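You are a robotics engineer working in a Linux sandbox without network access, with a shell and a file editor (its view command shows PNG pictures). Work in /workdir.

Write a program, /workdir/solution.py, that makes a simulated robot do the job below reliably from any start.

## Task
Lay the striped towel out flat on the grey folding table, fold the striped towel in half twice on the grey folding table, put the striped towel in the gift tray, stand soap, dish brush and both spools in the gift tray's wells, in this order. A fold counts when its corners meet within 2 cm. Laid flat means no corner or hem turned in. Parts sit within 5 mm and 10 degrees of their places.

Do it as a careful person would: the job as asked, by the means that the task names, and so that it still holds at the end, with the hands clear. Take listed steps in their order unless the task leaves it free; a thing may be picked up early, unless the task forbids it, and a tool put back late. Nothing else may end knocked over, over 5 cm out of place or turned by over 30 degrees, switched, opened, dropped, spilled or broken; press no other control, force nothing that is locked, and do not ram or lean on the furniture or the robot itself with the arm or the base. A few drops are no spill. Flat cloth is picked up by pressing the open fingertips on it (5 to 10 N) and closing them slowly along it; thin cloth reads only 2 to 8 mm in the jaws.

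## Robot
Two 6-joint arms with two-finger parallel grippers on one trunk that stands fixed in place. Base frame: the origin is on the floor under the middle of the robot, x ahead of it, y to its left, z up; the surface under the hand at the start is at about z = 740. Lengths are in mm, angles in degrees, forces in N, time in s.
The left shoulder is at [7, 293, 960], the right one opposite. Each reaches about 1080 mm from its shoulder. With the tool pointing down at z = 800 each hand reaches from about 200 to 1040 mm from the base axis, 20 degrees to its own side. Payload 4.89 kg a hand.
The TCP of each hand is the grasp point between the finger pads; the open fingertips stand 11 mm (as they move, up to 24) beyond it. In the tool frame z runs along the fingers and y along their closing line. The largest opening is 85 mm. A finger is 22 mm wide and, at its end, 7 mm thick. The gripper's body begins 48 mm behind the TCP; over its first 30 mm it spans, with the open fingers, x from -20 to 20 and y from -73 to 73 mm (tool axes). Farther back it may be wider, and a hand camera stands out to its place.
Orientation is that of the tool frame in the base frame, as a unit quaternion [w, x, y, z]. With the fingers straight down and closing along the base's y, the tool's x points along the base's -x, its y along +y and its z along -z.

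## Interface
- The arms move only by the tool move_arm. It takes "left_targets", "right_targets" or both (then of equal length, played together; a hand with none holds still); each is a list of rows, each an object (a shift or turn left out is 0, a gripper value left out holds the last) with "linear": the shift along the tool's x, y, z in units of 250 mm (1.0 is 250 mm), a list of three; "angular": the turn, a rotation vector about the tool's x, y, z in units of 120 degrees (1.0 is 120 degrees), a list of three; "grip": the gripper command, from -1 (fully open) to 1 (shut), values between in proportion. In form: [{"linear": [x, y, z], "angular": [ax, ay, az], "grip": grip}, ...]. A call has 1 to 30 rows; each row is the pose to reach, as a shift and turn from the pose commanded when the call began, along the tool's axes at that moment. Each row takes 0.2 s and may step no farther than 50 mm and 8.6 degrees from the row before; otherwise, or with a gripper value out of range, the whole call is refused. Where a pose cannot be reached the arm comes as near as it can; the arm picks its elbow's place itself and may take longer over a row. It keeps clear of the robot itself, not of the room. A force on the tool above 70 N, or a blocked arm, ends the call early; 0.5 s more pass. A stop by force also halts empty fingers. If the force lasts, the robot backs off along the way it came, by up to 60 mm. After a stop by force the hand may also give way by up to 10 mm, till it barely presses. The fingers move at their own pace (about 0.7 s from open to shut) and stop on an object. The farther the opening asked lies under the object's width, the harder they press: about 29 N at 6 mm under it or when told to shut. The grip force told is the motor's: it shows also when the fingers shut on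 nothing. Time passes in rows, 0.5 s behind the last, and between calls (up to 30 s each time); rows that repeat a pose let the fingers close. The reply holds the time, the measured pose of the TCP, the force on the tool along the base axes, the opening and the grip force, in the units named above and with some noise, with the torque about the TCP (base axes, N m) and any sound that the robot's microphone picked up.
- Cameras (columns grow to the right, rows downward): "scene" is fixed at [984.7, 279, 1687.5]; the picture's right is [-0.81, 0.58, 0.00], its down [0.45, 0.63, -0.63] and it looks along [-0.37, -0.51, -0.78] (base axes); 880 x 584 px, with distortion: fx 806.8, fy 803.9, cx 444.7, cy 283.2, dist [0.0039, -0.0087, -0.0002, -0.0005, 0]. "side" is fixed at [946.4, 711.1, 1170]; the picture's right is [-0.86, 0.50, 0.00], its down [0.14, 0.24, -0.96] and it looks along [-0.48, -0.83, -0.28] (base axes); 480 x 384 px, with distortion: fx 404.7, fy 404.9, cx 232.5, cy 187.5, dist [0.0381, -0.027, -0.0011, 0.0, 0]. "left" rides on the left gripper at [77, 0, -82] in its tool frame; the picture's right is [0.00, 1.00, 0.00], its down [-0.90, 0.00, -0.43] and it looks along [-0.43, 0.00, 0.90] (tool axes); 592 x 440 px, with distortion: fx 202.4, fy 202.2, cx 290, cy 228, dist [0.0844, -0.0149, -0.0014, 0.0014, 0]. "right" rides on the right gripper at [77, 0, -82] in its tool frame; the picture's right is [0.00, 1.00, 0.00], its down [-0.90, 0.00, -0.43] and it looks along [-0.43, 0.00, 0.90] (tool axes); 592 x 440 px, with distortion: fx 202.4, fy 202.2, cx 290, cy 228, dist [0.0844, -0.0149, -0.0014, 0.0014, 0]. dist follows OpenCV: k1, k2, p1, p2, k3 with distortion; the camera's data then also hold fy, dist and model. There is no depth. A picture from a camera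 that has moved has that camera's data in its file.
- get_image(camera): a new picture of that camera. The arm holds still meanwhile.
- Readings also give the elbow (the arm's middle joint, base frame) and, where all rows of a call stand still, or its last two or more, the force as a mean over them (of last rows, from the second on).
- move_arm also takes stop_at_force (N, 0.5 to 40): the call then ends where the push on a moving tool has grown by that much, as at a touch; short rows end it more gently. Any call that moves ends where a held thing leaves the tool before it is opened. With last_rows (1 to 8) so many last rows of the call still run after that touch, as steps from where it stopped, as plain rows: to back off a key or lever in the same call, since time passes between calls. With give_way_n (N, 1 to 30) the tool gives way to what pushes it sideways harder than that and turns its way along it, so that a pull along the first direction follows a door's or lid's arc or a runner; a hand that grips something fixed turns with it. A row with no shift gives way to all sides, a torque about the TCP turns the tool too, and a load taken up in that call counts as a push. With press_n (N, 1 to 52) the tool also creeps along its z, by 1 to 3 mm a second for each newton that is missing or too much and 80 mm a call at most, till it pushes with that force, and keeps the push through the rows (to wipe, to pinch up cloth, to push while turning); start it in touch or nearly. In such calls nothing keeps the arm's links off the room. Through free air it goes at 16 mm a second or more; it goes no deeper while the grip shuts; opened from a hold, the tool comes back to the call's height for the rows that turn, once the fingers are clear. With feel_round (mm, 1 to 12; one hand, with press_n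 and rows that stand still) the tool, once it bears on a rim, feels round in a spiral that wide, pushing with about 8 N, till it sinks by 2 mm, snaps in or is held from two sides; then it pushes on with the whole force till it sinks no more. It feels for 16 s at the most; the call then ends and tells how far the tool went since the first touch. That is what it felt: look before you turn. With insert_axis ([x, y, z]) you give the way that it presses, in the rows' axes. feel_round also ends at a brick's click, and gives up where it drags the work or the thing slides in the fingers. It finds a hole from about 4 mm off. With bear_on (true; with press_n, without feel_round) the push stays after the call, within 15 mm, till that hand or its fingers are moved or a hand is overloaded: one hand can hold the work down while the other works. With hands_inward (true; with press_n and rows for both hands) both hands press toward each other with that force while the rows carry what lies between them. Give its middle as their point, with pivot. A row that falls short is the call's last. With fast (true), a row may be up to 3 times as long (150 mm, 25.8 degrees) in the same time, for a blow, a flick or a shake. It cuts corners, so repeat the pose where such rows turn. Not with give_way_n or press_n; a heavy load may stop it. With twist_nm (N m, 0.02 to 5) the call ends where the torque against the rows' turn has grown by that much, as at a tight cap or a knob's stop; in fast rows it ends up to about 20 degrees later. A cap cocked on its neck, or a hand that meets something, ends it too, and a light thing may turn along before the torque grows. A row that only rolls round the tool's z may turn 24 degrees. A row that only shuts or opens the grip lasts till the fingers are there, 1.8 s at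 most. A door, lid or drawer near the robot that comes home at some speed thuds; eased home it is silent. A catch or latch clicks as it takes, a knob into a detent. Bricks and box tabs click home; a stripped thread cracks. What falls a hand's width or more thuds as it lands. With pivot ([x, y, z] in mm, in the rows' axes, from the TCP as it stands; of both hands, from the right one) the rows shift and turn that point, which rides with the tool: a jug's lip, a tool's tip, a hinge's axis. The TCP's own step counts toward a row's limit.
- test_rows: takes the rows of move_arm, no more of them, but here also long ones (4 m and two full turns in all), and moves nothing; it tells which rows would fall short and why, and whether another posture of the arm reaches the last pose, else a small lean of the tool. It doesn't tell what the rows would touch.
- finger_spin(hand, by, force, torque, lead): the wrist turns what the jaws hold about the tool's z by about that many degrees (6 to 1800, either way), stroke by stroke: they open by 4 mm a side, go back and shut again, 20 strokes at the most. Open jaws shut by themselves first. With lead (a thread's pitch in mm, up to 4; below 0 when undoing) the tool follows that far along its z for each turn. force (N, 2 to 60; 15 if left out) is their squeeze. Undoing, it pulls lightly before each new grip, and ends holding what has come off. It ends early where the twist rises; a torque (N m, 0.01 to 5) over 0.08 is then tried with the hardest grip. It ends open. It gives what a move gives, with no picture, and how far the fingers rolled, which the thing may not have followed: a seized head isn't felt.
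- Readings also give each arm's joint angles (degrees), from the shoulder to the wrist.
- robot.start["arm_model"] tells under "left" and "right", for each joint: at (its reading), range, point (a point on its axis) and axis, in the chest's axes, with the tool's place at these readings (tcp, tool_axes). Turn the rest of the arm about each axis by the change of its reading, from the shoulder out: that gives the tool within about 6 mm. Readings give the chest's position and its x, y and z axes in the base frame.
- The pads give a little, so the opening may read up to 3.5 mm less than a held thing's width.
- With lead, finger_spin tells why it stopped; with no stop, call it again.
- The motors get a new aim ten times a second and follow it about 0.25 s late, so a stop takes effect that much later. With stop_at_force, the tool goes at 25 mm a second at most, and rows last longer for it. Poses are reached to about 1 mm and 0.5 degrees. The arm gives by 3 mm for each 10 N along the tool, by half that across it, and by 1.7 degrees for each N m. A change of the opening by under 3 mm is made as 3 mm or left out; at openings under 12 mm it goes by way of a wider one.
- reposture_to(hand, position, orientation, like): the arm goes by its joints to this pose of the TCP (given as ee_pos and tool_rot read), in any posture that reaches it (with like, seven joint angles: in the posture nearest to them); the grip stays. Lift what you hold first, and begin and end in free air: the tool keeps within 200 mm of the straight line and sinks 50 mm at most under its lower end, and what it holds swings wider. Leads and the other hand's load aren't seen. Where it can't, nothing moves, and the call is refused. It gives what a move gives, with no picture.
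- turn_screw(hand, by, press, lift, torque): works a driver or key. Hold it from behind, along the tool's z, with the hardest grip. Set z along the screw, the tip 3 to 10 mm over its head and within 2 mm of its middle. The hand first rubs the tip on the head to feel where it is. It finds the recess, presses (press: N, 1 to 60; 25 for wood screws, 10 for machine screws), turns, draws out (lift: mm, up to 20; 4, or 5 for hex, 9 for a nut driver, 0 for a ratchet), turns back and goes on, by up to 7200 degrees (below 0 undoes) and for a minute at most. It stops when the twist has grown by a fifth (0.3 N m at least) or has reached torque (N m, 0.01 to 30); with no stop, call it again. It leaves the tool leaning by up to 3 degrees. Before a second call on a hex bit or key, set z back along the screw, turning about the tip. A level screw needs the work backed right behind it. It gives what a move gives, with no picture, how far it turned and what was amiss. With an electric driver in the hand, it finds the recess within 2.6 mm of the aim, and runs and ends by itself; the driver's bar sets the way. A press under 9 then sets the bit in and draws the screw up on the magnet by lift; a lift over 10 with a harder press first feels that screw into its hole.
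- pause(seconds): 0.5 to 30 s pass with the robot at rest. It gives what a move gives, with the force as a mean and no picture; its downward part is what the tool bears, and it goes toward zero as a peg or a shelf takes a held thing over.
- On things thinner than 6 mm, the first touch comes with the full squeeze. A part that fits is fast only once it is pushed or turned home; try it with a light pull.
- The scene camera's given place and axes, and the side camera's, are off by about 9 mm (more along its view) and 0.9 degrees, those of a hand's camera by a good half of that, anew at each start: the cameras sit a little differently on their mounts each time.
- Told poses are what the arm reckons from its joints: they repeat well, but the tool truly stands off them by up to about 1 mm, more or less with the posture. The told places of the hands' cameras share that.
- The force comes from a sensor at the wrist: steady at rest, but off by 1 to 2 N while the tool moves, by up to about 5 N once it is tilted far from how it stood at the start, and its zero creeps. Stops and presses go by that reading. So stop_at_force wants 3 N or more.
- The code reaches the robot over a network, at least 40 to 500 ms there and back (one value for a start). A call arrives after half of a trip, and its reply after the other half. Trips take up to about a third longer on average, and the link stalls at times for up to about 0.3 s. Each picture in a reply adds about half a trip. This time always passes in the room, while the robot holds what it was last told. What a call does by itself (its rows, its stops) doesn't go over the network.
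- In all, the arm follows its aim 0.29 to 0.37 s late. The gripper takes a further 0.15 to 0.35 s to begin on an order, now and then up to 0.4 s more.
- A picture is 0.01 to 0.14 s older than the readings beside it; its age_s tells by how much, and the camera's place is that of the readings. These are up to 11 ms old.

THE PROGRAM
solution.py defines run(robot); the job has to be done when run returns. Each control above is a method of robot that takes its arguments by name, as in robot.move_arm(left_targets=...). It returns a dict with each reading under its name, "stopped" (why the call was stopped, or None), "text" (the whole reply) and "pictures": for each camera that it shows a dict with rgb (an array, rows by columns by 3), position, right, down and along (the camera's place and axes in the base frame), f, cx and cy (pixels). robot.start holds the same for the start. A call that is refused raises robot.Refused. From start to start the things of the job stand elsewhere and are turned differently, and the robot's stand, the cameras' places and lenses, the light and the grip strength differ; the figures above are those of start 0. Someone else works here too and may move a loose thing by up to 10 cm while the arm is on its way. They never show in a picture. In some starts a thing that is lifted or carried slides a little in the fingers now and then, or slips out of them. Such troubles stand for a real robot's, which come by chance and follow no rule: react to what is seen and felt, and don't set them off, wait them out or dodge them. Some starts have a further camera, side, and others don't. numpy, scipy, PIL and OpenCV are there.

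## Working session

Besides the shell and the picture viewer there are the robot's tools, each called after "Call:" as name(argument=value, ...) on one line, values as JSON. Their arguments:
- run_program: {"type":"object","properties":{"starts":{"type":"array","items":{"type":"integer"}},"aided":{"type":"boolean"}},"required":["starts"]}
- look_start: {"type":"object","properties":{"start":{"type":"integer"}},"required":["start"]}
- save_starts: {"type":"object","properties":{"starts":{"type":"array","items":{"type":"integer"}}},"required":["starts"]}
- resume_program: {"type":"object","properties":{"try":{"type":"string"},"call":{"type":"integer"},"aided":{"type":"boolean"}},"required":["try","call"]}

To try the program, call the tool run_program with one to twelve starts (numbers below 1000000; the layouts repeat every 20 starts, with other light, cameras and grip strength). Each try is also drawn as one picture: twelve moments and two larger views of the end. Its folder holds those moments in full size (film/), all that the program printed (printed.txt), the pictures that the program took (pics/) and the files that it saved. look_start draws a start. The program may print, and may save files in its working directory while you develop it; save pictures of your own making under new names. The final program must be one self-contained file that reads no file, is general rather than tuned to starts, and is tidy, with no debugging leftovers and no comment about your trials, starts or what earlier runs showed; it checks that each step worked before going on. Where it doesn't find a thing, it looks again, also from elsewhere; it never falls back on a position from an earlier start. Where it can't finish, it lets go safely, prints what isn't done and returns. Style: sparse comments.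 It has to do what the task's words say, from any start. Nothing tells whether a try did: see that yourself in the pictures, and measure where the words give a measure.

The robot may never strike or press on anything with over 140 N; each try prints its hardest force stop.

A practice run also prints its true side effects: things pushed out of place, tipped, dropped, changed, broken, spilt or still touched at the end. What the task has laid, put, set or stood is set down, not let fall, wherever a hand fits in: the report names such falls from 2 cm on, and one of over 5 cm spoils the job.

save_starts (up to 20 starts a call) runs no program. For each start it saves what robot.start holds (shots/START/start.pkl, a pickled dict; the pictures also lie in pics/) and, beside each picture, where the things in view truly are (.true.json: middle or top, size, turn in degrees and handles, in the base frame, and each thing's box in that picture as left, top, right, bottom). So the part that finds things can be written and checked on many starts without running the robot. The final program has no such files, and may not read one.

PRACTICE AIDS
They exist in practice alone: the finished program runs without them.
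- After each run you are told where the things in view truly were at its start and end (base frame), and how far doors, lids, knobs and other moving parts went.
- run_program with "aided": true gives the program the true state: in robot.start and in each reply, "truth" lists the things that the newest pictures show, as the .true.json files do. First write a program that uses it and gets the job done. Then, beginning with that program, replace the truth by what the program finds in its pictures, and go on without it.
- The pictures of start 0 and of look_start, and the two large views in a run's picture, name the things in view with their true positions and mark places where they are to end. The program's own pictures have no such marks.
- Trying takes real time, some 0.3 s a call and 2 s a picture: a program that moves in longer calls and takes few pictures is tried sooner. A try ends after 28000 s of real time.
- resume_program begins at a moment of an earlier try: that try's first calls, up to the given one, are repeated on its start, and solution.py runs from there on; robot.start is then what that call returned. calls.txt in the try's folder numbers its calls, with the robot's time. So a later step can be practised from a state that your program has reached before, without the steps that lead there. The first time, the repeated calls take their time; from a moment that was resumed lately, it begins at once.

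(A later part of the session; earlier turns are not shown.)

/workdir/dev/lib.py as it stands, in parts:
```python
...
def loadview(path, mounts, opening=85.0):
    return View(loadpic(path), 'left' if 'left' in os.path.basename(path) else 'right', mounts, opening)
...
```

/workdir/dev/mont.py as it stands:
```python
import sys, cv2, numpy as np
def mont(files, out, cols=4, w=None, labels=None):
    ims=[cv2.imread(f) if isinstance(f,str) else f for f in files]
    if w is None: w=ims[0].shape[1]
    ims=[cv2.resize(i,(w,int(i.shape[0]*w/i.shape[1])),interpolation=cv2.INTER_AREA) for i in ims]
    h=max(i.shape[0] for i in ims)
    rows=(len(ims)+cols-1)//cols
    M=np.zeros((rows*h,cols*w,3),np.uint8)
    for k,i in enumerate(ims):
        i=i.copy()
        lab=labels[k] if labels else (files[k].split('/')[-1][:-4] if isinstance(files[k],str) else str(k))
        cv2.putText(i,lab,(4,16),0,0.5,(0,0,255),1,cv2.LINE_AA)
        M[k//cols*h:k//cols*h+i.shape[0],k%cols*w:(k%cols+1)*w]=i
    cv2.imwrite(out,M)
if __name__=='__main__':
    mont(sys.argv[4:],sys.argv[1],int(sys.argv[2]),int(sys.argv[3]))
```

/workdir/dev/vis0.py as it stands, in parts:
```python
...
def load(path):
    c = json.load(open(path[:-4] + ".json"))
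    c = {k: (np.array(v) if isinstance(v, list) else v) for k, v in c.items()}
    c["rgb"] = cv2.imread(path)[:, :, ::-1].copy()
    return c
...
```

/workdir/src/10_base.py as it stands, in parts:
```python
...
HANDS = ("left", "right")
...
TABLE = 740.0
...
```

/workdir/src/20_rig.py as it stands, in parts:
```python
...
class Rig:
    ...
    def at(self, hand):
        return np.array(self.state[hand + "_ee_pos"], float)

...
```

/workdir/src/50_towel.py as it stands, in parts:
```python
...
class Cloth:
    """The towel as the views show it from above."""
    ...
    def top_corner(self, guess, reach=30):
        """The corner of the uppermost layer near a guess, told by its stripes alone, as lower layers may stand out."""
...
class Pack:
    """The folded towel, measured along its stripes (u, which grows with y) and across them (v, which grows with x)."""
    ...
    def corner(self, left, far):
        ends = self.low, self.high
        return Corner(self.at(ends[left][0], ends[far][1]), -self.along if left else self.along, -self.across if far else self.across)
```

```bash
cd /workdir; cat src/20_rig.py src/30_camera.py
```

```text
def pose(p, yaw=0.0, lean=(0, 0), opening=np.nan):
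    """TCP, yaw, the way and angle by which the wrist leans off the vertical, and the opening (nan keeps it)."""
    return vec(*p, yaw, lean[0], lean[1], opening)


def moved(base, by=(0, 0, 0), opening=np.nan):
    return vec(*(base[:3] + by), *base[3:6], opening)


def axes_of(p):
    return turn((-p[5], p[4], 0), np.hypot(p[4], p[5])) @ down(p[3])


def pose_of(p, R, near, opening=np.nan):
    """The pose with the tool axes R whose yaw is closest to `near`."""
    lean = -unit(R[:2, 2]) * np.degrees(np.arccos(np.clip(-R[2, 2], -1, 1)))
    yaw = bearing((turn((lean[1], -lean[0], 0), length(lean)) @ R)[:, 1]) - 90
    return pose(p, near + wrap(yaw - near), lean, opening)


def tip_reach(opening):
    """How far the fingertips stand beyond the TCP."""
    return np.sqrt(57 ** 2 - (opening / 2 - 5) ** 2) - 32.3


def tipped(tip, yaw, lean):
    """The pose that puts the shut fingertips at a point."""
    p = pose(tip, yaw, lean)
    return moved(p, -tip_reach(0) * axes_of(p)[:, 2])


class Arm:
    JOINTS = [0, 1, 3, 4, 5, 6]

    def __init__(self, start, hand):
        model, chest, axes = start["arm_model"][hand], np.array(start["chest position"]), np.array(start["chest axes"])
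        self.zero = np.array(model["at"])[self.JOINTS]
        self.range = np.array(model["range"])[self.JOINTS]
        self.point = chest + np.array(model["point"])[self.JOINTS] @ axes
        self.axis = np.array([unit(a) for a in np.array(model["axis"])[self.JOINTS] @ axes])
        self.tcp = chest + np.array(model["tcp"]) @ axes
        self.tool = (np.array(model["tool_axes"]) @ axes).T

    def forward(self, q):
        R, t, points, axes = np.eye(3), np.zeros(3), [], []
        for p, a, angle in zip(self.point, self.axis, q - self.zero):
            points.append(R @ p + t)
            axes.append(R @ a)
            S = turn(a, angle)
            R, t = R @ S, R @ (p - S @ p) + t
        return R @ self.tcp + t, R @ self.tool, np.array(points), np.array(axes)

    def solve(self, target, q):
        R = axes_of(target)
        for _ in range(25):
            tcp, tool, points, axes = self.forward(q)
            error = np.r_[target[:3] - tcp, 200 * Rotation.from_matrix(R @ tool.T).as_rotvec()]
            if length(error) < 1:
                inside = np.all((q > self.range[:, 0] + 3) & (q < self.range[:, 1] - 3))
                return q if inside and q[2] > 17 and abs(np.sin(np.radians(q[4]))) > 0.25 else None
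            J = np.r_[np.cross(axes, tcp - points).T, 200 * axes.T]
            step = np.degrees(np.linalg.solve(J.T @ J + 20 * np.eye(6), J.T @ error))
            q = q + step * min(1, 23 / np.abs(step).max())

    def spheres(self, q, opening):
        """Spheres (x, y, z, radius) round the arm and hand; the last eight are the fingertips."""
        tcp, tool, (_, shoulder, elbow, wrist1, wrist2, _), _ = self.forward(q)
        out, head, tip = unit(wrist1 - wrist2), tcp - 242 * tool[:, 2], tip_reach(opening)
        links = [(shoulder, elbow - 131 * out, 62), (elbow - 131 * out, elbow + 15 * out, 62), (elbow, wrist1, 48),
                 (wrist1 + 15 * out, wrist2, 46), (wrist2 - 20 * unit(head - wrist2), head, 46)]
        hand = [((0, 0, -265), (0, 0, -100), 44), ((40, 0, -105), (80, 0, -90), 27), ((-45, 0, -105), (-45, 0, -65), 27)]
        hand += [((0, s * 35, -70), (0, s * (opening / 2 + 14), -35), 19) for s in (-1, 1)]
        hand += [((0, s * (opening / 2 + 4), tip - 32), (0, s * (opening / 2 + 1), tip - 10), 11) for s in (-1, 1)]
        links += [(tcp + tool @ a, tcp + tool @ b, r) for a, b, r in hand]
        return np.vstack([np.c_[np.linspace(a, b, n), np.full(n, r)] for a, b, r in links
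                          for n in [2 + int(length(b - a) / r / 0.7)]])


def gap(a, b):
    return (np.linalg.norm(a[:, None, :3] - b[None, :, :3], axis=2) - a[:, None, 3] - b[None, :, 3]).min()


def interpolate(start, legs, pace, angle):
    """Rows of poses along straight legs; each leg maps hands to poses."""
    rows, now = [], dict(start)
    for leg in legs:
        goal = {h: np.where(np.isnan(leg[h]), now[h], leg[h]) if h in leg else now[h] for h in HANDS}
        steps = max(max(length(d[:3]) / pace, length(d[3:6]) / angle) for d in (goal[h] - now[h] for h in HANDS))
        n = max(1, int(np.ceil(steps - 1e-3)))
        rows += [{h: np.r_[now[h][:6] + i / n * (goal[h] - now[h])[:6], goal[h][6]] for h in HANDS} for i in range(1, n + 1)]
        now = goal
    return rows


class Rig:
    """Moves the hands by absolute poses, plans clear ways and takes pictures."""

    HOME = {"left": pose((400, 420, 1020)), "right": pose((400, -330, 1020))}

    def __init__(self, robot):
        self.robot, self.state = robot, robot.start
        self.arms = {h: Arm(robot.start, h) for h in HANDS}
        self.mounts = {h: np.zeros(6) for h in HANDS}
        self.aim, self.sunk = {}, {h: 0.0 for h in HANDS}
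        for h in HANDS:
            self.aim[h] = pose((0, 0, 0), opening=self.width(h) if self.width(h) > 12 else 0)
            self.sync(h)
        self.back = np.inf
        self.wall = min((s[:, 1] - s[:, 3]).min() for s in [self.arms["right"].spheres(self.joints("right"), 85)]) - 20

    def at(self, hand):
        return np.array(self.state[hand + "_ee_pos"], float)

    def axes(self, hand):
        return Rotation.from_quat(np.roll(self.state[hand + "_tool_rot"], -1)).as_matrix()

    def width(self, hand):
        return self.state[hand + "_gripper_width"]

    def force(self, hand):
        return np.array(self.state[hand + "_force"], float)

    def joints(self, hand):
        return np.array(self.state[hand + "_joint angles"], float)[Arm.JOINTS]

    def commanded(self, hand):
        return self.at(hand) + self.sunk[hand] * self.axes(hand)[:, 2]

    def sync(self, hand):
        self.aim[hand] = pose_of(self.commanded(hand), self.axes(hand), self.aim[hand][3], self.aim[hand][6])

    def move(self, *legs, pace=45.0, hold=0, **options):
        """Runs the legs; returns why the robot stopped early, if it did."""
        hands = [h for h in HANDS if any(h in leg for leg in legs)]
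        rows = interpolate(self.aim, legs, pace, 7.5)
        rows += rows[-1:] * hold
        for chunk in np.array_split(rows, -(-len(rows) // 30)):
            targets = {}
            for h in hands:
                p, R = self.commanded(h), self.axes(h)
                targets[h + "_targets"] = [
                    {"linear": (R.T @ (row[h][:3] - p) / 250).tolist(),
                     "angular": (np.degrees(Rotation.from_matrix(R.T @ axes_of(row[h])).as_rotvec()) / 120).tolist(),
                     "grip": float(np.clip(1 - row[h][6] / 42.5, -1, 1))} for row in chunk]
            self.state = self.robot.move_arm(**targets, **options)
            stopped = self.state["stopped"]
            for h in hands:
                slack = 18 if self.sunk[h] else 8
                self.aim[h], self.sunk[h] = chunk[-1][h], 0.3 * options.get("press_n", 0)
                off = length(self.at(h) - self.aim[h][:3]) > slack or np.trace(self.axes(h).T @ axes_of(self.aim[h])) < 2.995
                if off or stopped or "press_n" in options:
                    self.sync(h)
                if off and not stopped and "press_n" not in options:
                    stopped = "fell short"
            if stopped:
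                return stopped

    def must(self, *legs, **options):
        stopped = self.move(*legs, **options)
        if stopped:
            raise Trouble(f"a move ended early ({stopped})")

    def grip(self, **openings):
        self.move({h: moved(self.aim[h], opening=w) for h, w in openings.items()})

    def clearance(self, *legs, things=None, enough=-np.inf, skip=0):
        """The least room along the legs, leaving out the first `skip` of them; -inf if out of reach."""
        q, now, least = {h: self.joints(h) for h in HANDS}, self.aim, np.inf
        bodies = {h: self.arms[h].spheres(q[h], now[h][6]) for h in HANDS}
        for k, leg in enumerate(legs):
            rows = interpolate(now, [leg], *((250, 50) if k < skip else (50, 16)))
            for row in rows:
                for h in leg:
                    q[h] = self.arms[h].solve(row[h], q[h])
                    if q[h] is None:
                        return -np.inf
                    if k >= skip or row is rows[-1]:
                        bodies[h] = self.arms[h].spheres(q[h], row[h][6])
                if k >= skip or (row is rows[-1] and k == skip - 1):
                    both = np.vstack([bodies[h] for h in leg])
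                    least = min(least, gap(*bodies.values()), (both[:, 1] - both[:, 3]).min() - self.wall,
                                self.back - (both[:, 0] + both[:, 3]).max(),
                                *((bodies[h][:-8, 2] - bodies[h][:-8, 3]).min() - TABLE + 8 for h in leg),
                                np.inf if things is None else gap(both, things) + 8)
                    if least < enough:
                        return least
            now = rows[-1]
        return least

    def travel(self, floor=TABLE + 130, again=True, **goals):
        """Takes hands to poses by a way that is clear, over the height `floor`; the other hand makes room if need be."""
        def raised(p, back=0):
            return moved(p, vec(-back, 0, max(0, floor - p[2])))

        ends = {h: np.r_[raised(p)[:6], p[6]] for h, p in goals.items()}
        low = [h for h in HANDS if self.aim[h][2] < floor - 5]
        rises = [{h: raised(self.aim[h], back) for h in low} for back in (0, 50)]
        rises.append({**self.HOME, **rises[0]})
        singles = [{h: p} for h, p in ends.items()]
        away = {h: self.HOME[h] for h in HANDS if h not in goals}
        routes = [[ends], singles, singles[::-1], [{**away, **ends}], [away, ends], [self.HOME, ends],
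                  *([{h: self.HOME[h]}, self.HOME, *order] for h in HANDS for order in (singles, singles[::-1]))]
        sink = {h: p for h, p in goals.items() if p[2] < floor}
        for rise, need, route in product(rises, (25, 8, 0), routes):
            legs = [leg for leg in (rise, *route, sink) if leg]
            if self.clearance(*legs, enough=need, skip=bool(rise)) >= need:
                if not again:
                    return self.must(*legs)
                return self.move(*legs) and self.travel(floor, False, **goals)
        raise Trouble("no clear way for the hands")

    def retreat(self):
        """Lifts both hands and takes them home, by the joints if no straight way is clear."""
        try:
            self.travel(**self.HOME)
        except Trouble:
            for h in sorted(HANDS, key=lambda h: -self.at(h)[2]):
                self.move({h: moved(self.aim[h], Z * max(0, TABLE + 160 - self.aim[h][2]))})
                with suppress(self.robot.Refused):
                    self.state = self.robot.reposture_to(hand=h, position=self.HOME[h][:3].tolist(), orientation=[0.0, 0.0, 1.0, 0.0],
                                                         like=list(self.robot.start[h + "_joint angles"]))
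                    self.aim[h][3], self.sunk[h] = 0, 0.0
                    self.sync(h)

    @staticmethod
    def view_pose(target, distance, yaw=0.0, lean=(0, 0)):
        """A pose from which the target shows in the part of the picture that the fingers leave free."""
        R = axes_of(pose(target, yaw, lean))
        return pose(target - R @ (distance * unit((-0.15, 0, 1)) + vec(77, 0, -82)), yaw, lean, 85)

    def look(self, hand):
        return View(self.robot.get_image(camera=hand)["pictures"][hand], hand, self.mounts, self.width(hand))

    def look_at(self, target, options):
        """A view of the target by the first of the options (hand, distance, yaw, lean) that has room."""
        for hand, *how in options:
            goal, other = self.view_pose(target, *how), HANDS[hand == "left"]
            if self.clearance({hand: goal, other: self.HOME[other]}, skip=1) > 15:
                self.travel(**{hand: goal})
                return self.look(hand)


class View:
    """A hand camera's picture, with the pose corrected by the estimated error of its mount."""

    def __init__(self, picture, hand, mounts, opening=85.0):
        self.picture, self.hand, self.mounts, self.limit = picture, hand, mounts, vec(np.inf, np.inf)
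        self.rgb = np.asarray(picture["rgb"])
        self.K = np.array([[picture["f"], 0, picture["cx"]], [0, picture["fy"], picture["cy"]], [0, 0, 1]], float)
        self.dist = np.array(picture["dist"], float)
        self.log = np.log(self.rgb.astype(np.float32) + 8)
        self.free = np.zeros(self.rgb.shape[:2], np.uint8)
        self.free[2:-2, 2:-2] = 1
        inner, outer = 0.9 * opening - 22, 0.9 * opening + 62
        for s in (-1, 1):
            outline = [(inner, 0), (outer - 18, 0), (outer + 25, 55), (330, 130), (330, 230), (0, 230), (0, 95), (inner + 15, 95)]
            cv2.fillPoly(self.free, [np.int32([(picture["cx"] + s * u, picture["cy"] + 8 + v) for u, v in outline])], 0)

    @cached_property
    def chroma(self):
        """Hue and warmth, measured from the grey of the table. Shade and wood differ from that grey in warmth alone."""
        values = self.log[..., ::2] - self.log[..., 1:2]
        some = values[self.free > 0][::23]
        grey = np.median(some[some[:, 0] - some[:, 1] < np.percentile(some[:, 0] - some[:, 1], 15) + 0.22], axis=0)
        return np.float32((values - grey) @ [[0.83, 0.55], [0.55, -0.83]])

    def masked(self, parts, on_wood):
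        """This view without the parts, and blind to warmth if it is to show something against wood."""
        view = copy(self)
        view.free, view.limit = self.free.copy(), vec(np.inf, 0 if on_wood else np.inf)
        for _, uv in (outline for part in parts for outline in part.outlines(self)):
            if np.abs(uv).max() < 2000:
                hull = cv2.convexHull(np.int32(uv))
                cv2.polylines(cv2.fillConvexPoly(view.free, hull, 0), [hull], True, 0, 7)
        return view

    def pose(self, error=None):
        error = self.mounts[self.hand] if error is None else error
        axes = np.array([self.picture[k] for k in ("right", "down", "along")], float).T
        return np.array(self.picture["position"], float) + axes @ error[:3], axes @ Rotation.from_rotvec(np.radians(error[3:])).as_matrix()

    def project(self, points, error=None):
        position, axes = self.pose(error)
        d = (np.asarray(points, float) - position) @ axes
        x, y = (d[..., i] / np.maximum(d[..., 2], 1e-3) for i in (0, 1))
        k1, k2, p1, p2, k3 = self.dist
        r2 = np.minimum(x * x + y * y, 4.5)
        s = 1 + r2 * (k1 + r2 * (k2 + r2 * k3))
        u, v = x * s + 2 * p1 * x * y + p2 * (r2 + 2 * x * x), y * s + p1 * (r2 + 2 * y * y) + 2 * p2 * x * y
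        return np.stack([self.K[0, 2] + self.K[0, 0] * u, self.K[1, 2] + self.K[1, 1] * v], -1)

    def sample(self, image, points):
        uv = np.clip(self.project(points), -9, 9999).astype(np.float32)
        values = cv2.remap(image, uv[..., 0], uv[..., 1], cv2.INTER_LINEAR)
        return values, cv2.remap(self.free, uv[..., 0], uv[..., 1], cv2.INTER_NEAREST) > 0


class Grid:
    """A level raster over the table: rows run along x, columns along y."""

    def __init__(self, centre, half, step):
        self.step = step
        self.origin = np.asarray(centre[:2], float) - half
        self.shape = tuple((2 * np.broadcast_to(half, 2) / step).astype(int) + 1)

    def xy(self, cells):
        return self.origin + self.step * np.asarray(cells, float)

    def cell(self, xy):
        return (np.asarray(xy, float)[..., :2] - self.origin) / self.step

    def points(self, z):
        xy = self.xy(np.moveaxis(np.indices(self.shape), 0, -1))
        return np.dstack([xy, np.full(self.shape, z)])


def find_edges(view, image, points, normals, reach):
    """Pixels near the given points where the image rises most steeply along the normals."""
    uv = view.project(points)
    way = view.project(points + normals) - uv
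    offsets = np.linspace(-reach, reach, 33)
    offsets = np.r_[2 * offsets[0] - offsets[1], offsets, 2 * offsets[-1] - offsets[-2]]
    values, seen = view.sample(image, points[:, None] + offsets[:, None] * normals[:, None])
    slope = (values[:, 2:] - values[:, :-2]) / (offsets[2] - offsets[0])
    slope = ndimage.gaussian_filter1d(slope, 1.5, axis=1, mode="nearest")
    best = (slope * np.exp(-0.5 * (offsets[1:-1] / reach) ** 2)).argmax(1).clip(1, 31)
    before, peak, after = (slope[np.arange(len(best)), best + i] for i in (-1, 0, 1))
    shift = offsets[best + 1] + (offsets[1] - offsets[0]) * np.clip((before - after) / np.minimum(before - 2 * peak + after, -1e-9) / 2, -1, 1)
    along = view.project(points + np.cross(normals, Z)) - uv
    across = along[:, ::-1] * (1, -1) / (np.linalg.norm(along, axis=1)[:, None] + 1e-9)
    steep = peak / (np.abs((way * across).sum(1)) + 1e-9)
    valid = seen.all(1) & (best > 1) & (best < 31)
    return view.project(points + shift[:, None] * normals), across, np.where(valid, steep, 0), seen.all(1)
```

```bash
cd /workdir; cat > /tmp/seq.py <<'E'
import json,glob,os,sys,numpy as np,pickle
out={}
for d in sorted(glob.glob('/workdir/runs/084_start*')):
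    T={int(l.split()[0]):float(l.split()[1]) for l in open(d+'/calls.txt') if l[0].isdigit()}
    P=[]
    for f in sorted(glob.glob(d+'/pics/*.json'),key=lambda f:int(os.path.basename(f).split('_')[0])):
        n=int(os.path.basename(f).split('_')[0])
        if n==0: continue
        c=json.load(open(f)); P.append((n,f[:-5]+'.png',np.array(c['position']),np.array(c['along']),T.get(n)))
    out[d[-3:]]=P
pickle.dump(out,open('/tmp/seq.pkl','wb'))
for n,f,p,a,t in out['103']: print(n,t,f.split('_')[-1][0],p.round(),a.round(2))
E
python3 /tmp/seq.py | head -130
```

```text
2 2.9 r [ 635. -259. 1054.] [ 0.43 -0.   -0.9 ]
4 4.4 r [ 570. -223.  957.] [ 0.71 -0.14 -0.69]
7 10.3 r [ 673. -208. 1003.] [ 0.07  0.08 -0.99]
9 12.8 r [ 645. -261.  986.] [-0.08  0.19 -0.98]
12 17.6 l [ 636. -133. 1027.] [ 0.43 -0.38 -0.82]
14 22.7 l [ 628. -140.  995.] [ 0.24 -0.16 -0.96]
17 26.6 l [ 608. -143.  968.] [ 0.35 -0.68 -0.65]
19 30.3 l [ 663.  112. 1100.] [ 0.43 -0.   -0.9 ]
20 30.6 r [ 542. -261. 1142.] [ 0.43  0.   -0.9 ]
23 39.1 l [ 592.  245. 1091.] [ 0.43  0.   -0.9 ]
24 47.2 r [ 590.    4. 1091.] [ 0.43 -0.   -0.9 ]
35 79.5 r [ 509.  104. 1091.] [ 0.43 -0.   -0.9 ]
56 118.9 l [ 591.  244. 1092.] [ 0.43  0.   -0.9 ]
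57 120.7 r [ 591.    4. 1091.] [ 0.43 -0.   -0.9 ]
60 126.5 l [ 509.  290. 1090.] [ 0.44 -0.01 -0.9 ]
61 128.9 r [ 508.   48. 1091.] [ 0.43 -0.   -0.9 ]
80 165.2 l [ 592.  244. 1090.] [ 0.43  0.   -0.9 ]
81 167.3 r [ 591.    5. 1090.] [ 0.43 -0.   -0.9 ]
83 167.6 l [ 677.  237. 1092.] [ 0.43 -0.   -0.9 ]
84 173.4 r [ 676.   -4. 1092.] [ 0.43  0.   -0.9 ]
95 207.6 r [ 512.  107. 1092.] [ 0.43 -0.   -0.9 ]
101 224.1 l [ 592.  246. 1092.] [ 0.43  0.   -0.9 ]
102 226.4 r [ 590.    4. 1092.] [ 0.43 -0.   -0.9 ]
104 230.2 l [ 513.  489. 1090.] [ 0.43 -0.01 -0.9 ]
105 232.3 r [ 511.  247. 1092.] [ 0.43  0.   -0.9 ]
116 255.5 r [ 510.  104. 1092.] [ 0.43 -0.   -0.9 ]
133 279.3 l [ 592.  243. 1092.] [ 0.43  0.01 -0.9 ]
134 282.9 r [ 591.    4. 1091.] [ 0.42  0.   -0.91]
152 312.0 l [ 591.  245. 1092.] [ 0.43 -0.   -0.9 ]
153 312.1 r [ 590.    4. 1091.] [ 0.43 -0.   -0.9 ]
155 315.2 l [ 602.  256. 1091.] [ 0.42  0.   -0.91]
156 315.3 r [ 600.   14. 1093.] [ 0.42  0.   -0.91]
158 319.8 l [ 471.  256. 1091.] [ 0.43 -0.   -0.9 ]
159 321.6 r [ 470.   16. 1090.] [ 0.43 -0.   -0.9 ]
176 340.8 l [ 592.  244. 1090.] [ 0.43 -0.   -0.9 ]
177 340.9 r [ 590.    4. 1092.] [ 0.43 -0.   -0.9 ]
179 347.3 l [ 595.  253. 1091.] [ 0.43  0.01 -0.9 ]
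180 348.9 r [ 594.   13. 1091.] [ 0.43 -0.   -0.9 ]
182 362.7 l [ 465.  252. 1092.] [ 0.43  0.   -0.9 ]
183 367.4 r [ 464.   12. 1091.] [ 0.43  0.01 -0.9 ]
186 371.8 l [476. 330. 904.] [ 0.42  0.   -0.91]
187 373.9 r [480. -64. 904.] [ 0.43 -0.   -0.9 ]
189 378.3 l [740. 329. 905.] [ 0.42 -0.   -0.91]
190 380.8 r [744. -62. 906.] [ 0.43 -0.   -0.9 ]
198 393.7 l [482. 324. 903.] [ 0.43 -0.   -0.9 ]
199 395.1 r [485. -66. 905.] [ 0.43  0.   -0.9 ]
201 399.1 l [744. 328. 905.] [ 0.43  0.   -0.9 ]
202 401.6 r [738. -67. 904.] [ 0.43 -0.   -0.9 ]
204 404.8 l [ 592.  244. 1091.] [ 0.43  0.   -0.9 ]
205 406.3 r [ 591.    6. 1092.] [ 0.43 -0.01 -0.9 ]
207 409.9 l [ 597.  253. 1092.] [ 0.43 -0.01 -0.9 ]
208 413.2 r [ 596.   11. 1092.] [ 0.43  0.   -0.9 ]
210 417.5 l [ 469.  250. 1092.] [ 0.42 -0.   -0.91]
211 418.8 r [ 466.   11. 1091.] [ 0.43  0.   -0.9 ]
225 445.8 r [ 588.  125. 1031.] [ 0.43 -0.   -0.9 ]
227 453.0 l [486. 222. 910.] [ 0.43 -0.   -0.9 ]
229 458.3 l [485.  48. 910.] [ 0.43 -0.   -0.9 ]
232 465.9 l [732. 223. 909.] [ 0.43 -0.01 -0.9 ]
234 469.3 l [730.  45. 909.] [ 0.43 -0.   -0.9 ]
240 479.4 l [626. 298. 926.] [ 0.23 -0.43 -0.87]
247 489.8 r [ 536.  135. 1038.] [ 0.43  0.   -0.9 ]
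262 521.4 r [ 578.  124. 1036.] [ 0.43 -0.   -0.9 ]
264 528.7 l [533. 220. 915.] [ 0.43  0.   -0.9 ]
279 552.4 r [ 578.  124. 1036.] [ 0.44  0.   -0.9 ]
282 559.2 l [542. 218. 914.] [ 0.42 -0.   -0.91]
287 572.0 r [ 631. -264. 1056.] [ 0.43  0.01 -0.9 ]
289 575.7 l [ 592.  245. 1091.] [ 0.43  0.   -0.9 ]
290 577.3 r [ 590.    4. 1091.] [ 0.43 -0.01 -0.9 ]
292 577.5 l [543. 213. 912.] [ 0.43 -0.   -0.9 ]
315 615.9 l [ 592.  245. 1092.] [ 0.43  0.   -0.9 ]
316 617.4 r [ 588.    5. 1092.] [ 0.43 -0.01 -0.9 ]
318 627.1 l [ 540.  279. 1090.] [ 0.44 -0.   -0.9 ]
319 631.6 r [ 539.   38. 1092.] [ 0.43  0.   -0.9 ]
335 673.0 l [ 591.  244. 1091.] [ 0.43  0.   -0.9 ]
336 675.0 r [ 590.    4. 1091.] [ 0.43 -0.   -0.9 ]
338 675.2 l [ 632.  223. 1091.] [ 0.43  0.   -0.9 ]
339 676.6 r [ 631.  -18. 1092.] [ 0.43 -0.   -0.9 ]
355 723.0 l [ 590.  243. 1090.] [ 0.44  0.   -0.9 ]
356 726.2 r [ 590.    4. 1091.] [ 0.43 -0.   -0.9 ]
358 732.0 l [ 640.  249. 1091.] [ 0.43  0.   -0.9 ]
359 733.7 r [ 637.    8. 1092.] [ 0.43  0.   -0.9 ]
368 744.3 r [ 511.  105. 1090.] [ 0.43 -0.   -0.9 ]
384 777.6 l [ 593.  244. 1091.] [ 0.42  0.   -0.91]
385 778.8 r [ 590.    5. 1092.] [ 0.43 -0.   -0.9 ]
387 779.0 l [ 558.  277. 1090.] [ 0.43 -0.01 -0.9 ]
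388 781.5 r [ 557.   34. 1092.] [ 0.42  0.   -0.91]
397 791.1 r [ 513.  104. 1094.] [ 0.43 -0.   -0.9 ]
413 814.4 l [ 592.  244. 1090.] [ 0.43  0.   -0.9 ]
414 816.9 r [ 590.    4. 1091.] [ 0.43 -0.   -0.9 ]
416 817.2 l [ 543.  281. 1091.] [ 0.43  0.   -0.9 ]
417 819.2 r [ 543.   41. 1091.] [ 0.43 -0.   -0.9 ]
432 839.6 l [ 590.  244. 1091.] [ 0.43  0.   -0.9 ]
433 841.2 r [ 590.    4. 1091.] [ 0.43 -0.   -0.9 ]
436 845.4 l [ 599.  223. 1092.] [ 0.43 -0.   -0.9 ]
437 845.5 r [ 598.  -16. 1092.] [ 0.43 -0.   -0.9 ]
439 848.6 l [ 471.  225. 1090.] [ 0.43 -0.01 -0.9 ]
440 848.8 r [ 469.  -17. 1090.] [ 0.43 -0.   -0.9 ]
442 853.5 l [481. 303. 905.] [ 0.43 -0.   -0.9 ]
443 853.7 r [482. -90. 904.] [ 0.43 -0.   -0.9 ]
445 855.0 l [745. 302. 903.] [ 0.42  0.   -0.91]
446 855.1 r [746. -92. 904.] [ 0.43 -0.   -0.9 ]
454 872.5 l [489. 299. 906.] [ 0.43  0.   -0.9 ]
455 878.6 r [488. -88. 904.] [ 0.43  0.   -0.9 ]
457 884.7 l [754. 304. 902.] [ 0.42 -0.01 -0.91]
458 886.0 r [749. -87. 904.] [ 0.42 -0.01 -0.91]
465 900.4 l [507. 304. 904.] [ 0.43 -0.   -0.9 ]
466 900.5 r [498. -81. 906.] [ 0.43 -0.   -0.9 ]
468 903.3 l [750. 303. 903.] [ 0.42 -0.   -0.91]
469 906.3 r [759. -73. 904.] [ 0.43 -0.01 -0.9 ]
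477 922.0 l [495. 304. 904.] [ 0.43 -0.   -0.9 ]
478 923.6 r [497. -82. 905.] [ 0.43  0.   -0.9 ]
480 927.2 l [759. 303. 904.] [ 0.43 -0.   -0.9 ]
481 930.3 r [759. -74. 906.] [ 0.43  0.   -0.9 ]
488 946.4 l [498. 303. 904.] [ 0.43  0.   -0.9 ]
489 948.8 r [497. -81. 905.] [ 0.43 -0.   -0.9 ]
491 952.2 l [759. 309. 904.] [ 0.43 -0.   -0.9 ]
492 953.3 r [756. -86. 905.] [ 0.43  0.   -0.9 ]
494 955.2 l [ 592.  244. 1090.] [ 0.43 -0.   -0.9 ]
495 958.5 r [ 592.    5. 1091.] [ 0.43 -0.   -0.9 ]
497 963.0 l [ 612.  231. 1092.] [ 0.43 -0.   -0.9 ]
498 963.1 r [ 611.  -10. 1092.] [ 0.43 -0.   -0.9 ]
500 966.8 l [ 480.  229. 1091.] [ 0.43  0.01 -0.9 ]
501 972.6 r [ 478.  -11. 1090.] [ 0.44  0.   -0.9 ]
514 1000.1 r [ 590.  125. 1030.] [ 0.43 -0.   -0.9 ]
516 1004.5 l [484. 220. 909.] [ 0.43  0.   -0.9 ]
518 1006.5 l [485.  49. 910.] [ 0.43 -0.   -0.9 ]
520 1008.2 l [729. 223. 908.] [ 0.43 -0.   -0.9 ]
522 1010.0 l [730.  50. 909.] [ 0.43  0.   -0.91]
529 1029.5 l [621. 298. 925.] [ 0.22 -0.43 -0.88]
535 1037.8 r [ 532.  136. 1039.] [ 0.43  0.   -0.9 ]Exception ignored on flushing sys.stdout:
BrokenPipeError: [Errno 32] Broken pipe
```

```bash
cd /workdir; cat > /tmp/j.py <<'E'
exec(open('/workdir/dev/lib.py').read())
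S=pickle.load(open('/tmp/seq.pkl','rb')); M={h:np.zeros(6) for h in HANDS}
ims=[];labs=[]
for s,P in S.items():
    att=0; fresh=False
    for k,(n,f,p,a,t) in enumerate(P):
        if a[1]<-0.35 and 915<p[2]<940 and t>60: att+=1; fresh=True
        if fresh and k and 911<p[2]<920 and 1033<P[k-1][2][2]<1040 and abs(a[1])<0.1:
            fresh=False
            v0=loadview(P[k-1][1],M); near=P[k-1][2][:2]+(12,0)
            c=Cloth([v0],near,220,None,1,TABLE+10)
            if c.area<4000: continue
            pk=Pack(c); g=pk.corner(1,0); v=loadview(f,M)
            cl=Cloth([v],g.at(20,40),100,None,1,TABLE+12)
            try: co=cl.top_corner(g,25)
            except Exception as e: continue
            print(s,att,n,t,pk.size,'%.2f'%co.score,co.overhang,flush=True)
            ims.append(cv2.imread(f)[20:260,110:390]); labs.append('%s/%d %.2f %s'%(s,att,co.score,co.overhang.round().astype(int)))
pickle.dump((ims,labs),open('/tmp/j.pkl','wb'))
mont(ims[:24],'/workdir/view/j1.png',6,280,labs[:24]); mont(ims[24:],'/workdir/view/j2.png',6,280,labs[24:])
E
time python3 /tmp/j.py
```

```text
102 2 1303 2447.7 [189.8 120.8] 0.96 [ 1.2 14.1]
102 5 3076 5805.4 [195.5 115. ] 0.96 [-0.4 12.8]Traceback (most recent call last):
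  File "/tmp/j.py", line 7, in <module>
    if a[1]<-0.35 and 915<p[2]<940 and t>60: att+=1; fresh=True
                                       ^^^^
TypeError: '>' not supported between instances of 'NoneType' and 'int'

real	0m1.655s
user	0m1.180s
sys	0m0.169s
```

```bash
cd /workdir; sed -i 's/and t>60/and n>30/' /tmp/j.py; time python3 /tmp/j.py
```

```text
102 2 1303 2447.7 [189.8 120.8] 0.96 [ 1.2 14.1]
102 5 3076 5805.4 [195.5 115. ] 0.96 [-0.4 12.8]
103 1 264 528.7 [211.2 133.2] 0.58 [-1.4  4.2]
103 2 551 1065.9 [201.7 120.1] 0.94 [-0.5 10.7]
104 2 580 1039.5 [202. 115.] 0.82 [30.4  3.3]
104 3 810 1466.7 [185.9 110.4] 0.93 [ 3.8 10.9]
104 4 1143 2004.5 [188.8 126.9] 0.76 [ 0.2 25.9]
104 6 1929 3459.6 [190.7 117.6] 0.97 [-0.8 11.5]
110 1 245 463.1 [193.  122.3] 0.68 [25.5 19.4]
110 2 647 1233.4 [197.5 122.9] 0.64 [0.  4.6]
110 5 1549 2985.2 [194.6 112.5] 0.83 [6.6 9.6]
110 6 2104 3974.6 [200.9 121.7] 0.61 [  4.5 -17.6]
110 7 3286 None [193.6 120. ] 0.84 [ 0.4 11.4]
112 2 803 1425.5 [199. 120.] 0.77 [-0.2  9. ]
113 2 605 1090.9 [194.4 114. ] 0.87 [-0.3 11.1]
113 7 1933 3511.1 [196.2 119.2] 0.71 [25.5  9.9]
113 8 2311 4090.5 [195.2 122.9] 0.91 [1.2 9.4]
114 1 207 429.6 [207.8 131.2] 0.87 [-0.3 24. ]
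114 2 831 1658.2 [200.5 124.4] 0.68 [ 5.1 15.8]
114 3 1036 2055.2 [198.3 117.4] 0.71 [-0.9  9.9]
114 6 2287 4446.9 [197.2 135.8] 0.90 [ 3.2 -0.4]
114 7 2666 5211.4 [195.9 117.9] 0.88 [0.9 9.4]
115 2 726 1360.9 [190.7 122.7] 0.97 [-1.3 10.9]
116 1 279 596.2 [194.6 121.1] 0.97 [-0.8  9.1]
117 1 209 466.0 [186.7 114. ] 0.94 [ 0.5 11.4]
118 1 433 820.0 [192.8 104.6] 0.72 [ 2.6 19.2]
118 2 852 1600.0 [190.  115.5] 0.96 [-0.1 10.8]
118 3 1378 2650.1 [193.5 120.6] 0.86 [ 6.3 14.5]
118 4 1734 3254.9 [193.8 108.6] 0.96 [-1.1 10. ]
118 5 1956 3635.3 [188.7 101.8] 0.97 [ 0.2 -0.6]
118 6 2194 4023.9 [189.6 131.5] 0.93 [-0.5 29.1]
119 2 465 941.7 [195.4 113.8] 0.82 [  0.4 -27.7]
119 4 1341 2651.0 [202.5 123.1] 0.84 [ 1.5 11.2]
119 6 1866 3703.6 [195.1 116.9] 0.92 [1.3 9.1]
real	0m10.997s
user	0m10.448s
sys	0m0.316s
```

View /workdir/view/j1.png

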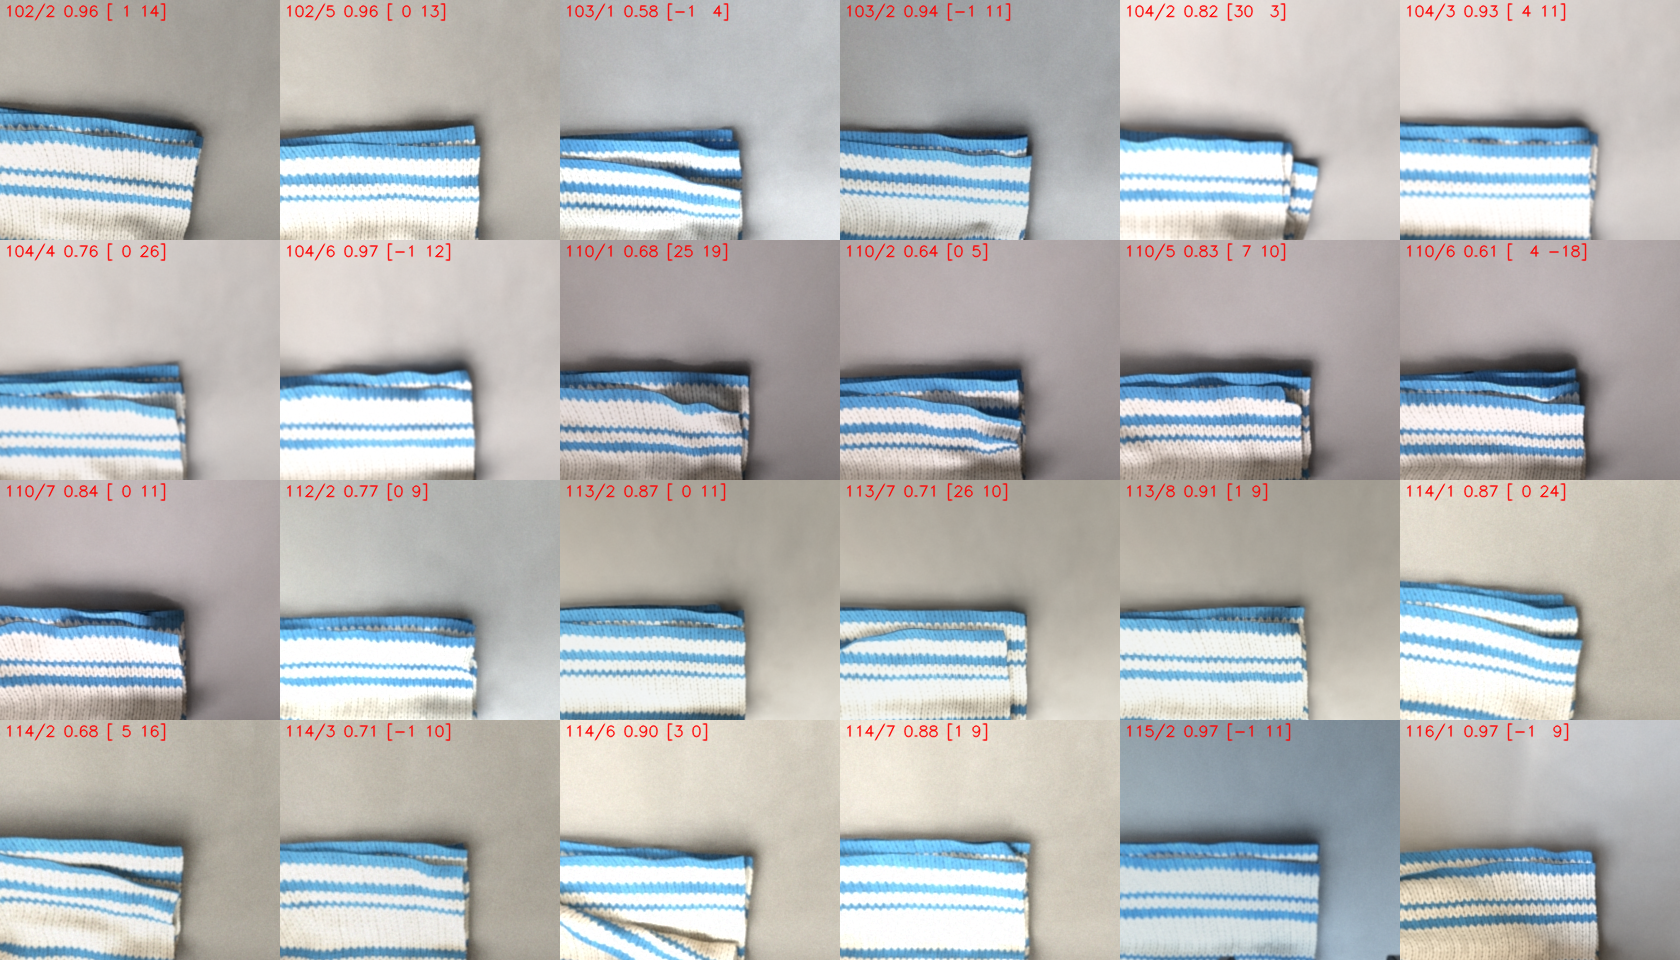

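View /workdir/view/j2.png

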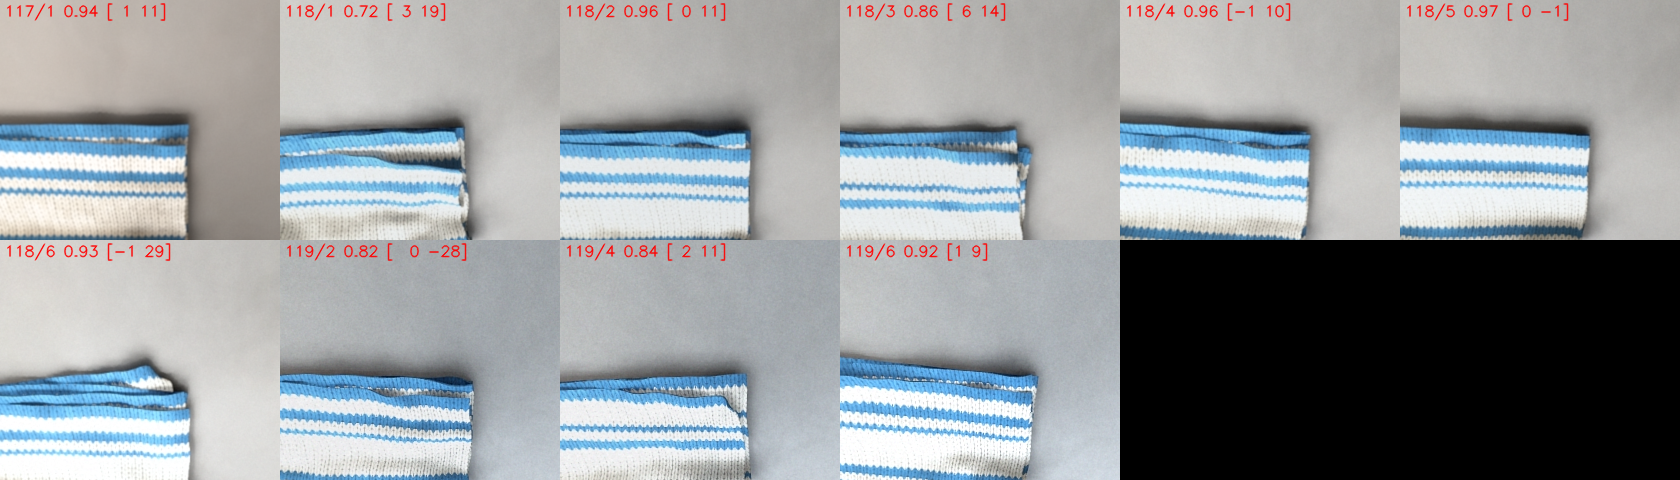

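```bash
cd /workdir; cat > /tmp/k.py <<'E'
exec(open('/workdir/dev/lib.py').read())
S=pickle.load(open('/tmp/seq.pkl','rb')); M={h:np.zeros(6) for h in HANDS}
ims=[];labs=[]
for s,n0 in (('117',209),('118',852),('118',1734),('118',1956),('113',605),('104',810)):
    P=S[s]; k=[p[0] for p in P].index(n0)
    for n,f,p,a,t in P[k-1:k+7]:
        print(s,n,t,f.split('_')[-1][0],p.round(),a.round(2))
        ims.append(cv2.imread(f)[0:300,130:450]); labs.append('%s %d z%d'%(s,n,p[2]))
mont(ims,'/workdir/view/k1.png',8,240,labs)
E
python3 /tmp/k.py
```

```text
117 207 461.3 r [ 548.  126. 1036.] [ 0.4  0.  -0.9]
117 209 466.0 l [498. 211. 915.] [ 0.4 -0.  -0.9]
117 211 468.9 r [ 532. -263. 1055.] [ 0.4  0.  -0.9]
117 227 505.6 r [ 465. -262. 1041.] [ 0.4  0.  -0.9]
117 229 513.6 l [ 420. -174.  918.] [ 0.4  0.  -0.9]
117 245 554.0 r [ 547.  125. 1036.] [ 0.4  0.  -0.9]
117 247 559.0 l [510. 212. 915.] [ 0.4 -0.  -0.9]
117 252 573.6 r [ 532. -263. 1054.] [ 0.4  0.  -0.9]
118 850 1596.8 r [ 522.   75. 1036.] [ 0.4 -0.  -0.9]
118 852 1600.0 l [493. 163. 915.] [ 0.4 -0.  -0.9]
118 854 1600.2 r [ 584. -312. 1055.] [ 0.4 -0.  -0.9]
118 868 1637.6 r [ 515. -313. 1042.] [ 0.4 -0.  -0.9]
118 872 1646.2 r [ 583. -311. 1054.] [ 0.4  0.  -0.9]
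118 874 1650.0 l [ 543.  197. 1093.] [ 0.4 -0.  -0.9]
118 875 1657.5 r [ 542.  -45. 1093.] [ 0.4 -0.  -0.9]
118 878 1670.8 l [ 474. -181. 1090.] [ 0.4  0.  -0.9]
118 1732 3251.5 r [ 547.   74. 1036.] [ 0.4  0.  -0.9]
118 1734 3254.9 l [505. 165. 916.] [ 0.4 -0.  -0.9]
118 1736 3258.5 r [ 578. -313. 1057.] [ 0.4 -0.  -0.9]
118 1752 3277.2 r [ 511. -313. 1041.] [ 0.4  0.  -0.9]
118 1756 3280.9 r [ 579. -311. 1055.] [ 0.4  0.  -0.9]
118 1758 3282.3 l [ 544.  196. 1090.] [ 0.4  0.  -0.9]
118 1759 3282.4 r [ 543.  -45. 1092.] [ 0.4 -0.  -0.9]
118 1761 3285.4 l [ 497. -182. 1091.] [ 0.4  0.  -0.9]
118 1954 3629.5 r [ 547.   76. 1035.] [ 0.4 -0.  -0.9]
118 1956 3635.3 l [504. 163. 915.] [ 0.4  0.  -0.9]
118 1958 3640.0 r [ 580. -312. 1055.] [ 0.4 -0.  -0.9]
118 1974 3652.8 r [ 511. -314. 1042.] [ 0.4  0.  -0.9]
118 1978 3659.6 r [ 579. -311. 1054.] [ 0.4 -0.  -0.9]
118 1980 3663.6 l [ 543.  196. 1092.] [ 0.4  0.  -0.9]
118 1981 3664.7 r [ 540.  -45. 1091.] [ 0.4 -0.  -0.9]
118 1983 3666.5 l [ 468. -181. 1093.] [ 0.4 -0.  -0.9]
113 603 1087.7 r [ 522.   28. 1036.] [ 0.4 -0.  -0.9]
113 605 1090.9 l [491. 115. 915.] [ 0.4 -0.  -0.9]
113 607 1094.7 r [ 582. -361. 1054.] [ 0.4 -0.  -0.9]
113 622 1137.8 r [ 514. -361. 1041.] [ 0.4 -0.  -0.9]
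113 624 1142.0 l [ 461. -274.  919.] [ 0.4  0.  -0.9]
113 638 1171.8 r [ 548.   27. 1036.] [ 0.4 -0.  -0.9]
113 640 1174.7 r [ 520.   24. 1037.] [ 0.4  0.  -0.9]
113 644 1184.6 r [ 583. -362. 1055.] [ 0.4 -0.  -0.9]
104 808 1463.4 r [ 548.  125. 1037.] [ 0.4 -0.  -0.9]
104 810 1466.7 l [495. 212. 915.] [ 0.4 -0.  -0.9]
104 812 1470.5 r [ 534. -262. 1055.] [ 0.4 -0.  -0.9]
104 826 1485.0 r [ 466. -262. 1041.] [ 0.4 -0.  -0.9]
104 828 1489.0 l [ 415. -177.  915.] [ 0.4  0.  -0.9]
104 843 1518.0 r [ 548.  126. 1036.] [ 0.4 -0.  -0.9]
104 845 1520.1 l [510. 216. 916.] [ 0.4 -0.  -0.9]
104 850 1523.7 r [ 534. -262. 1054.] [ 0.4 -0.  -0.9]
```

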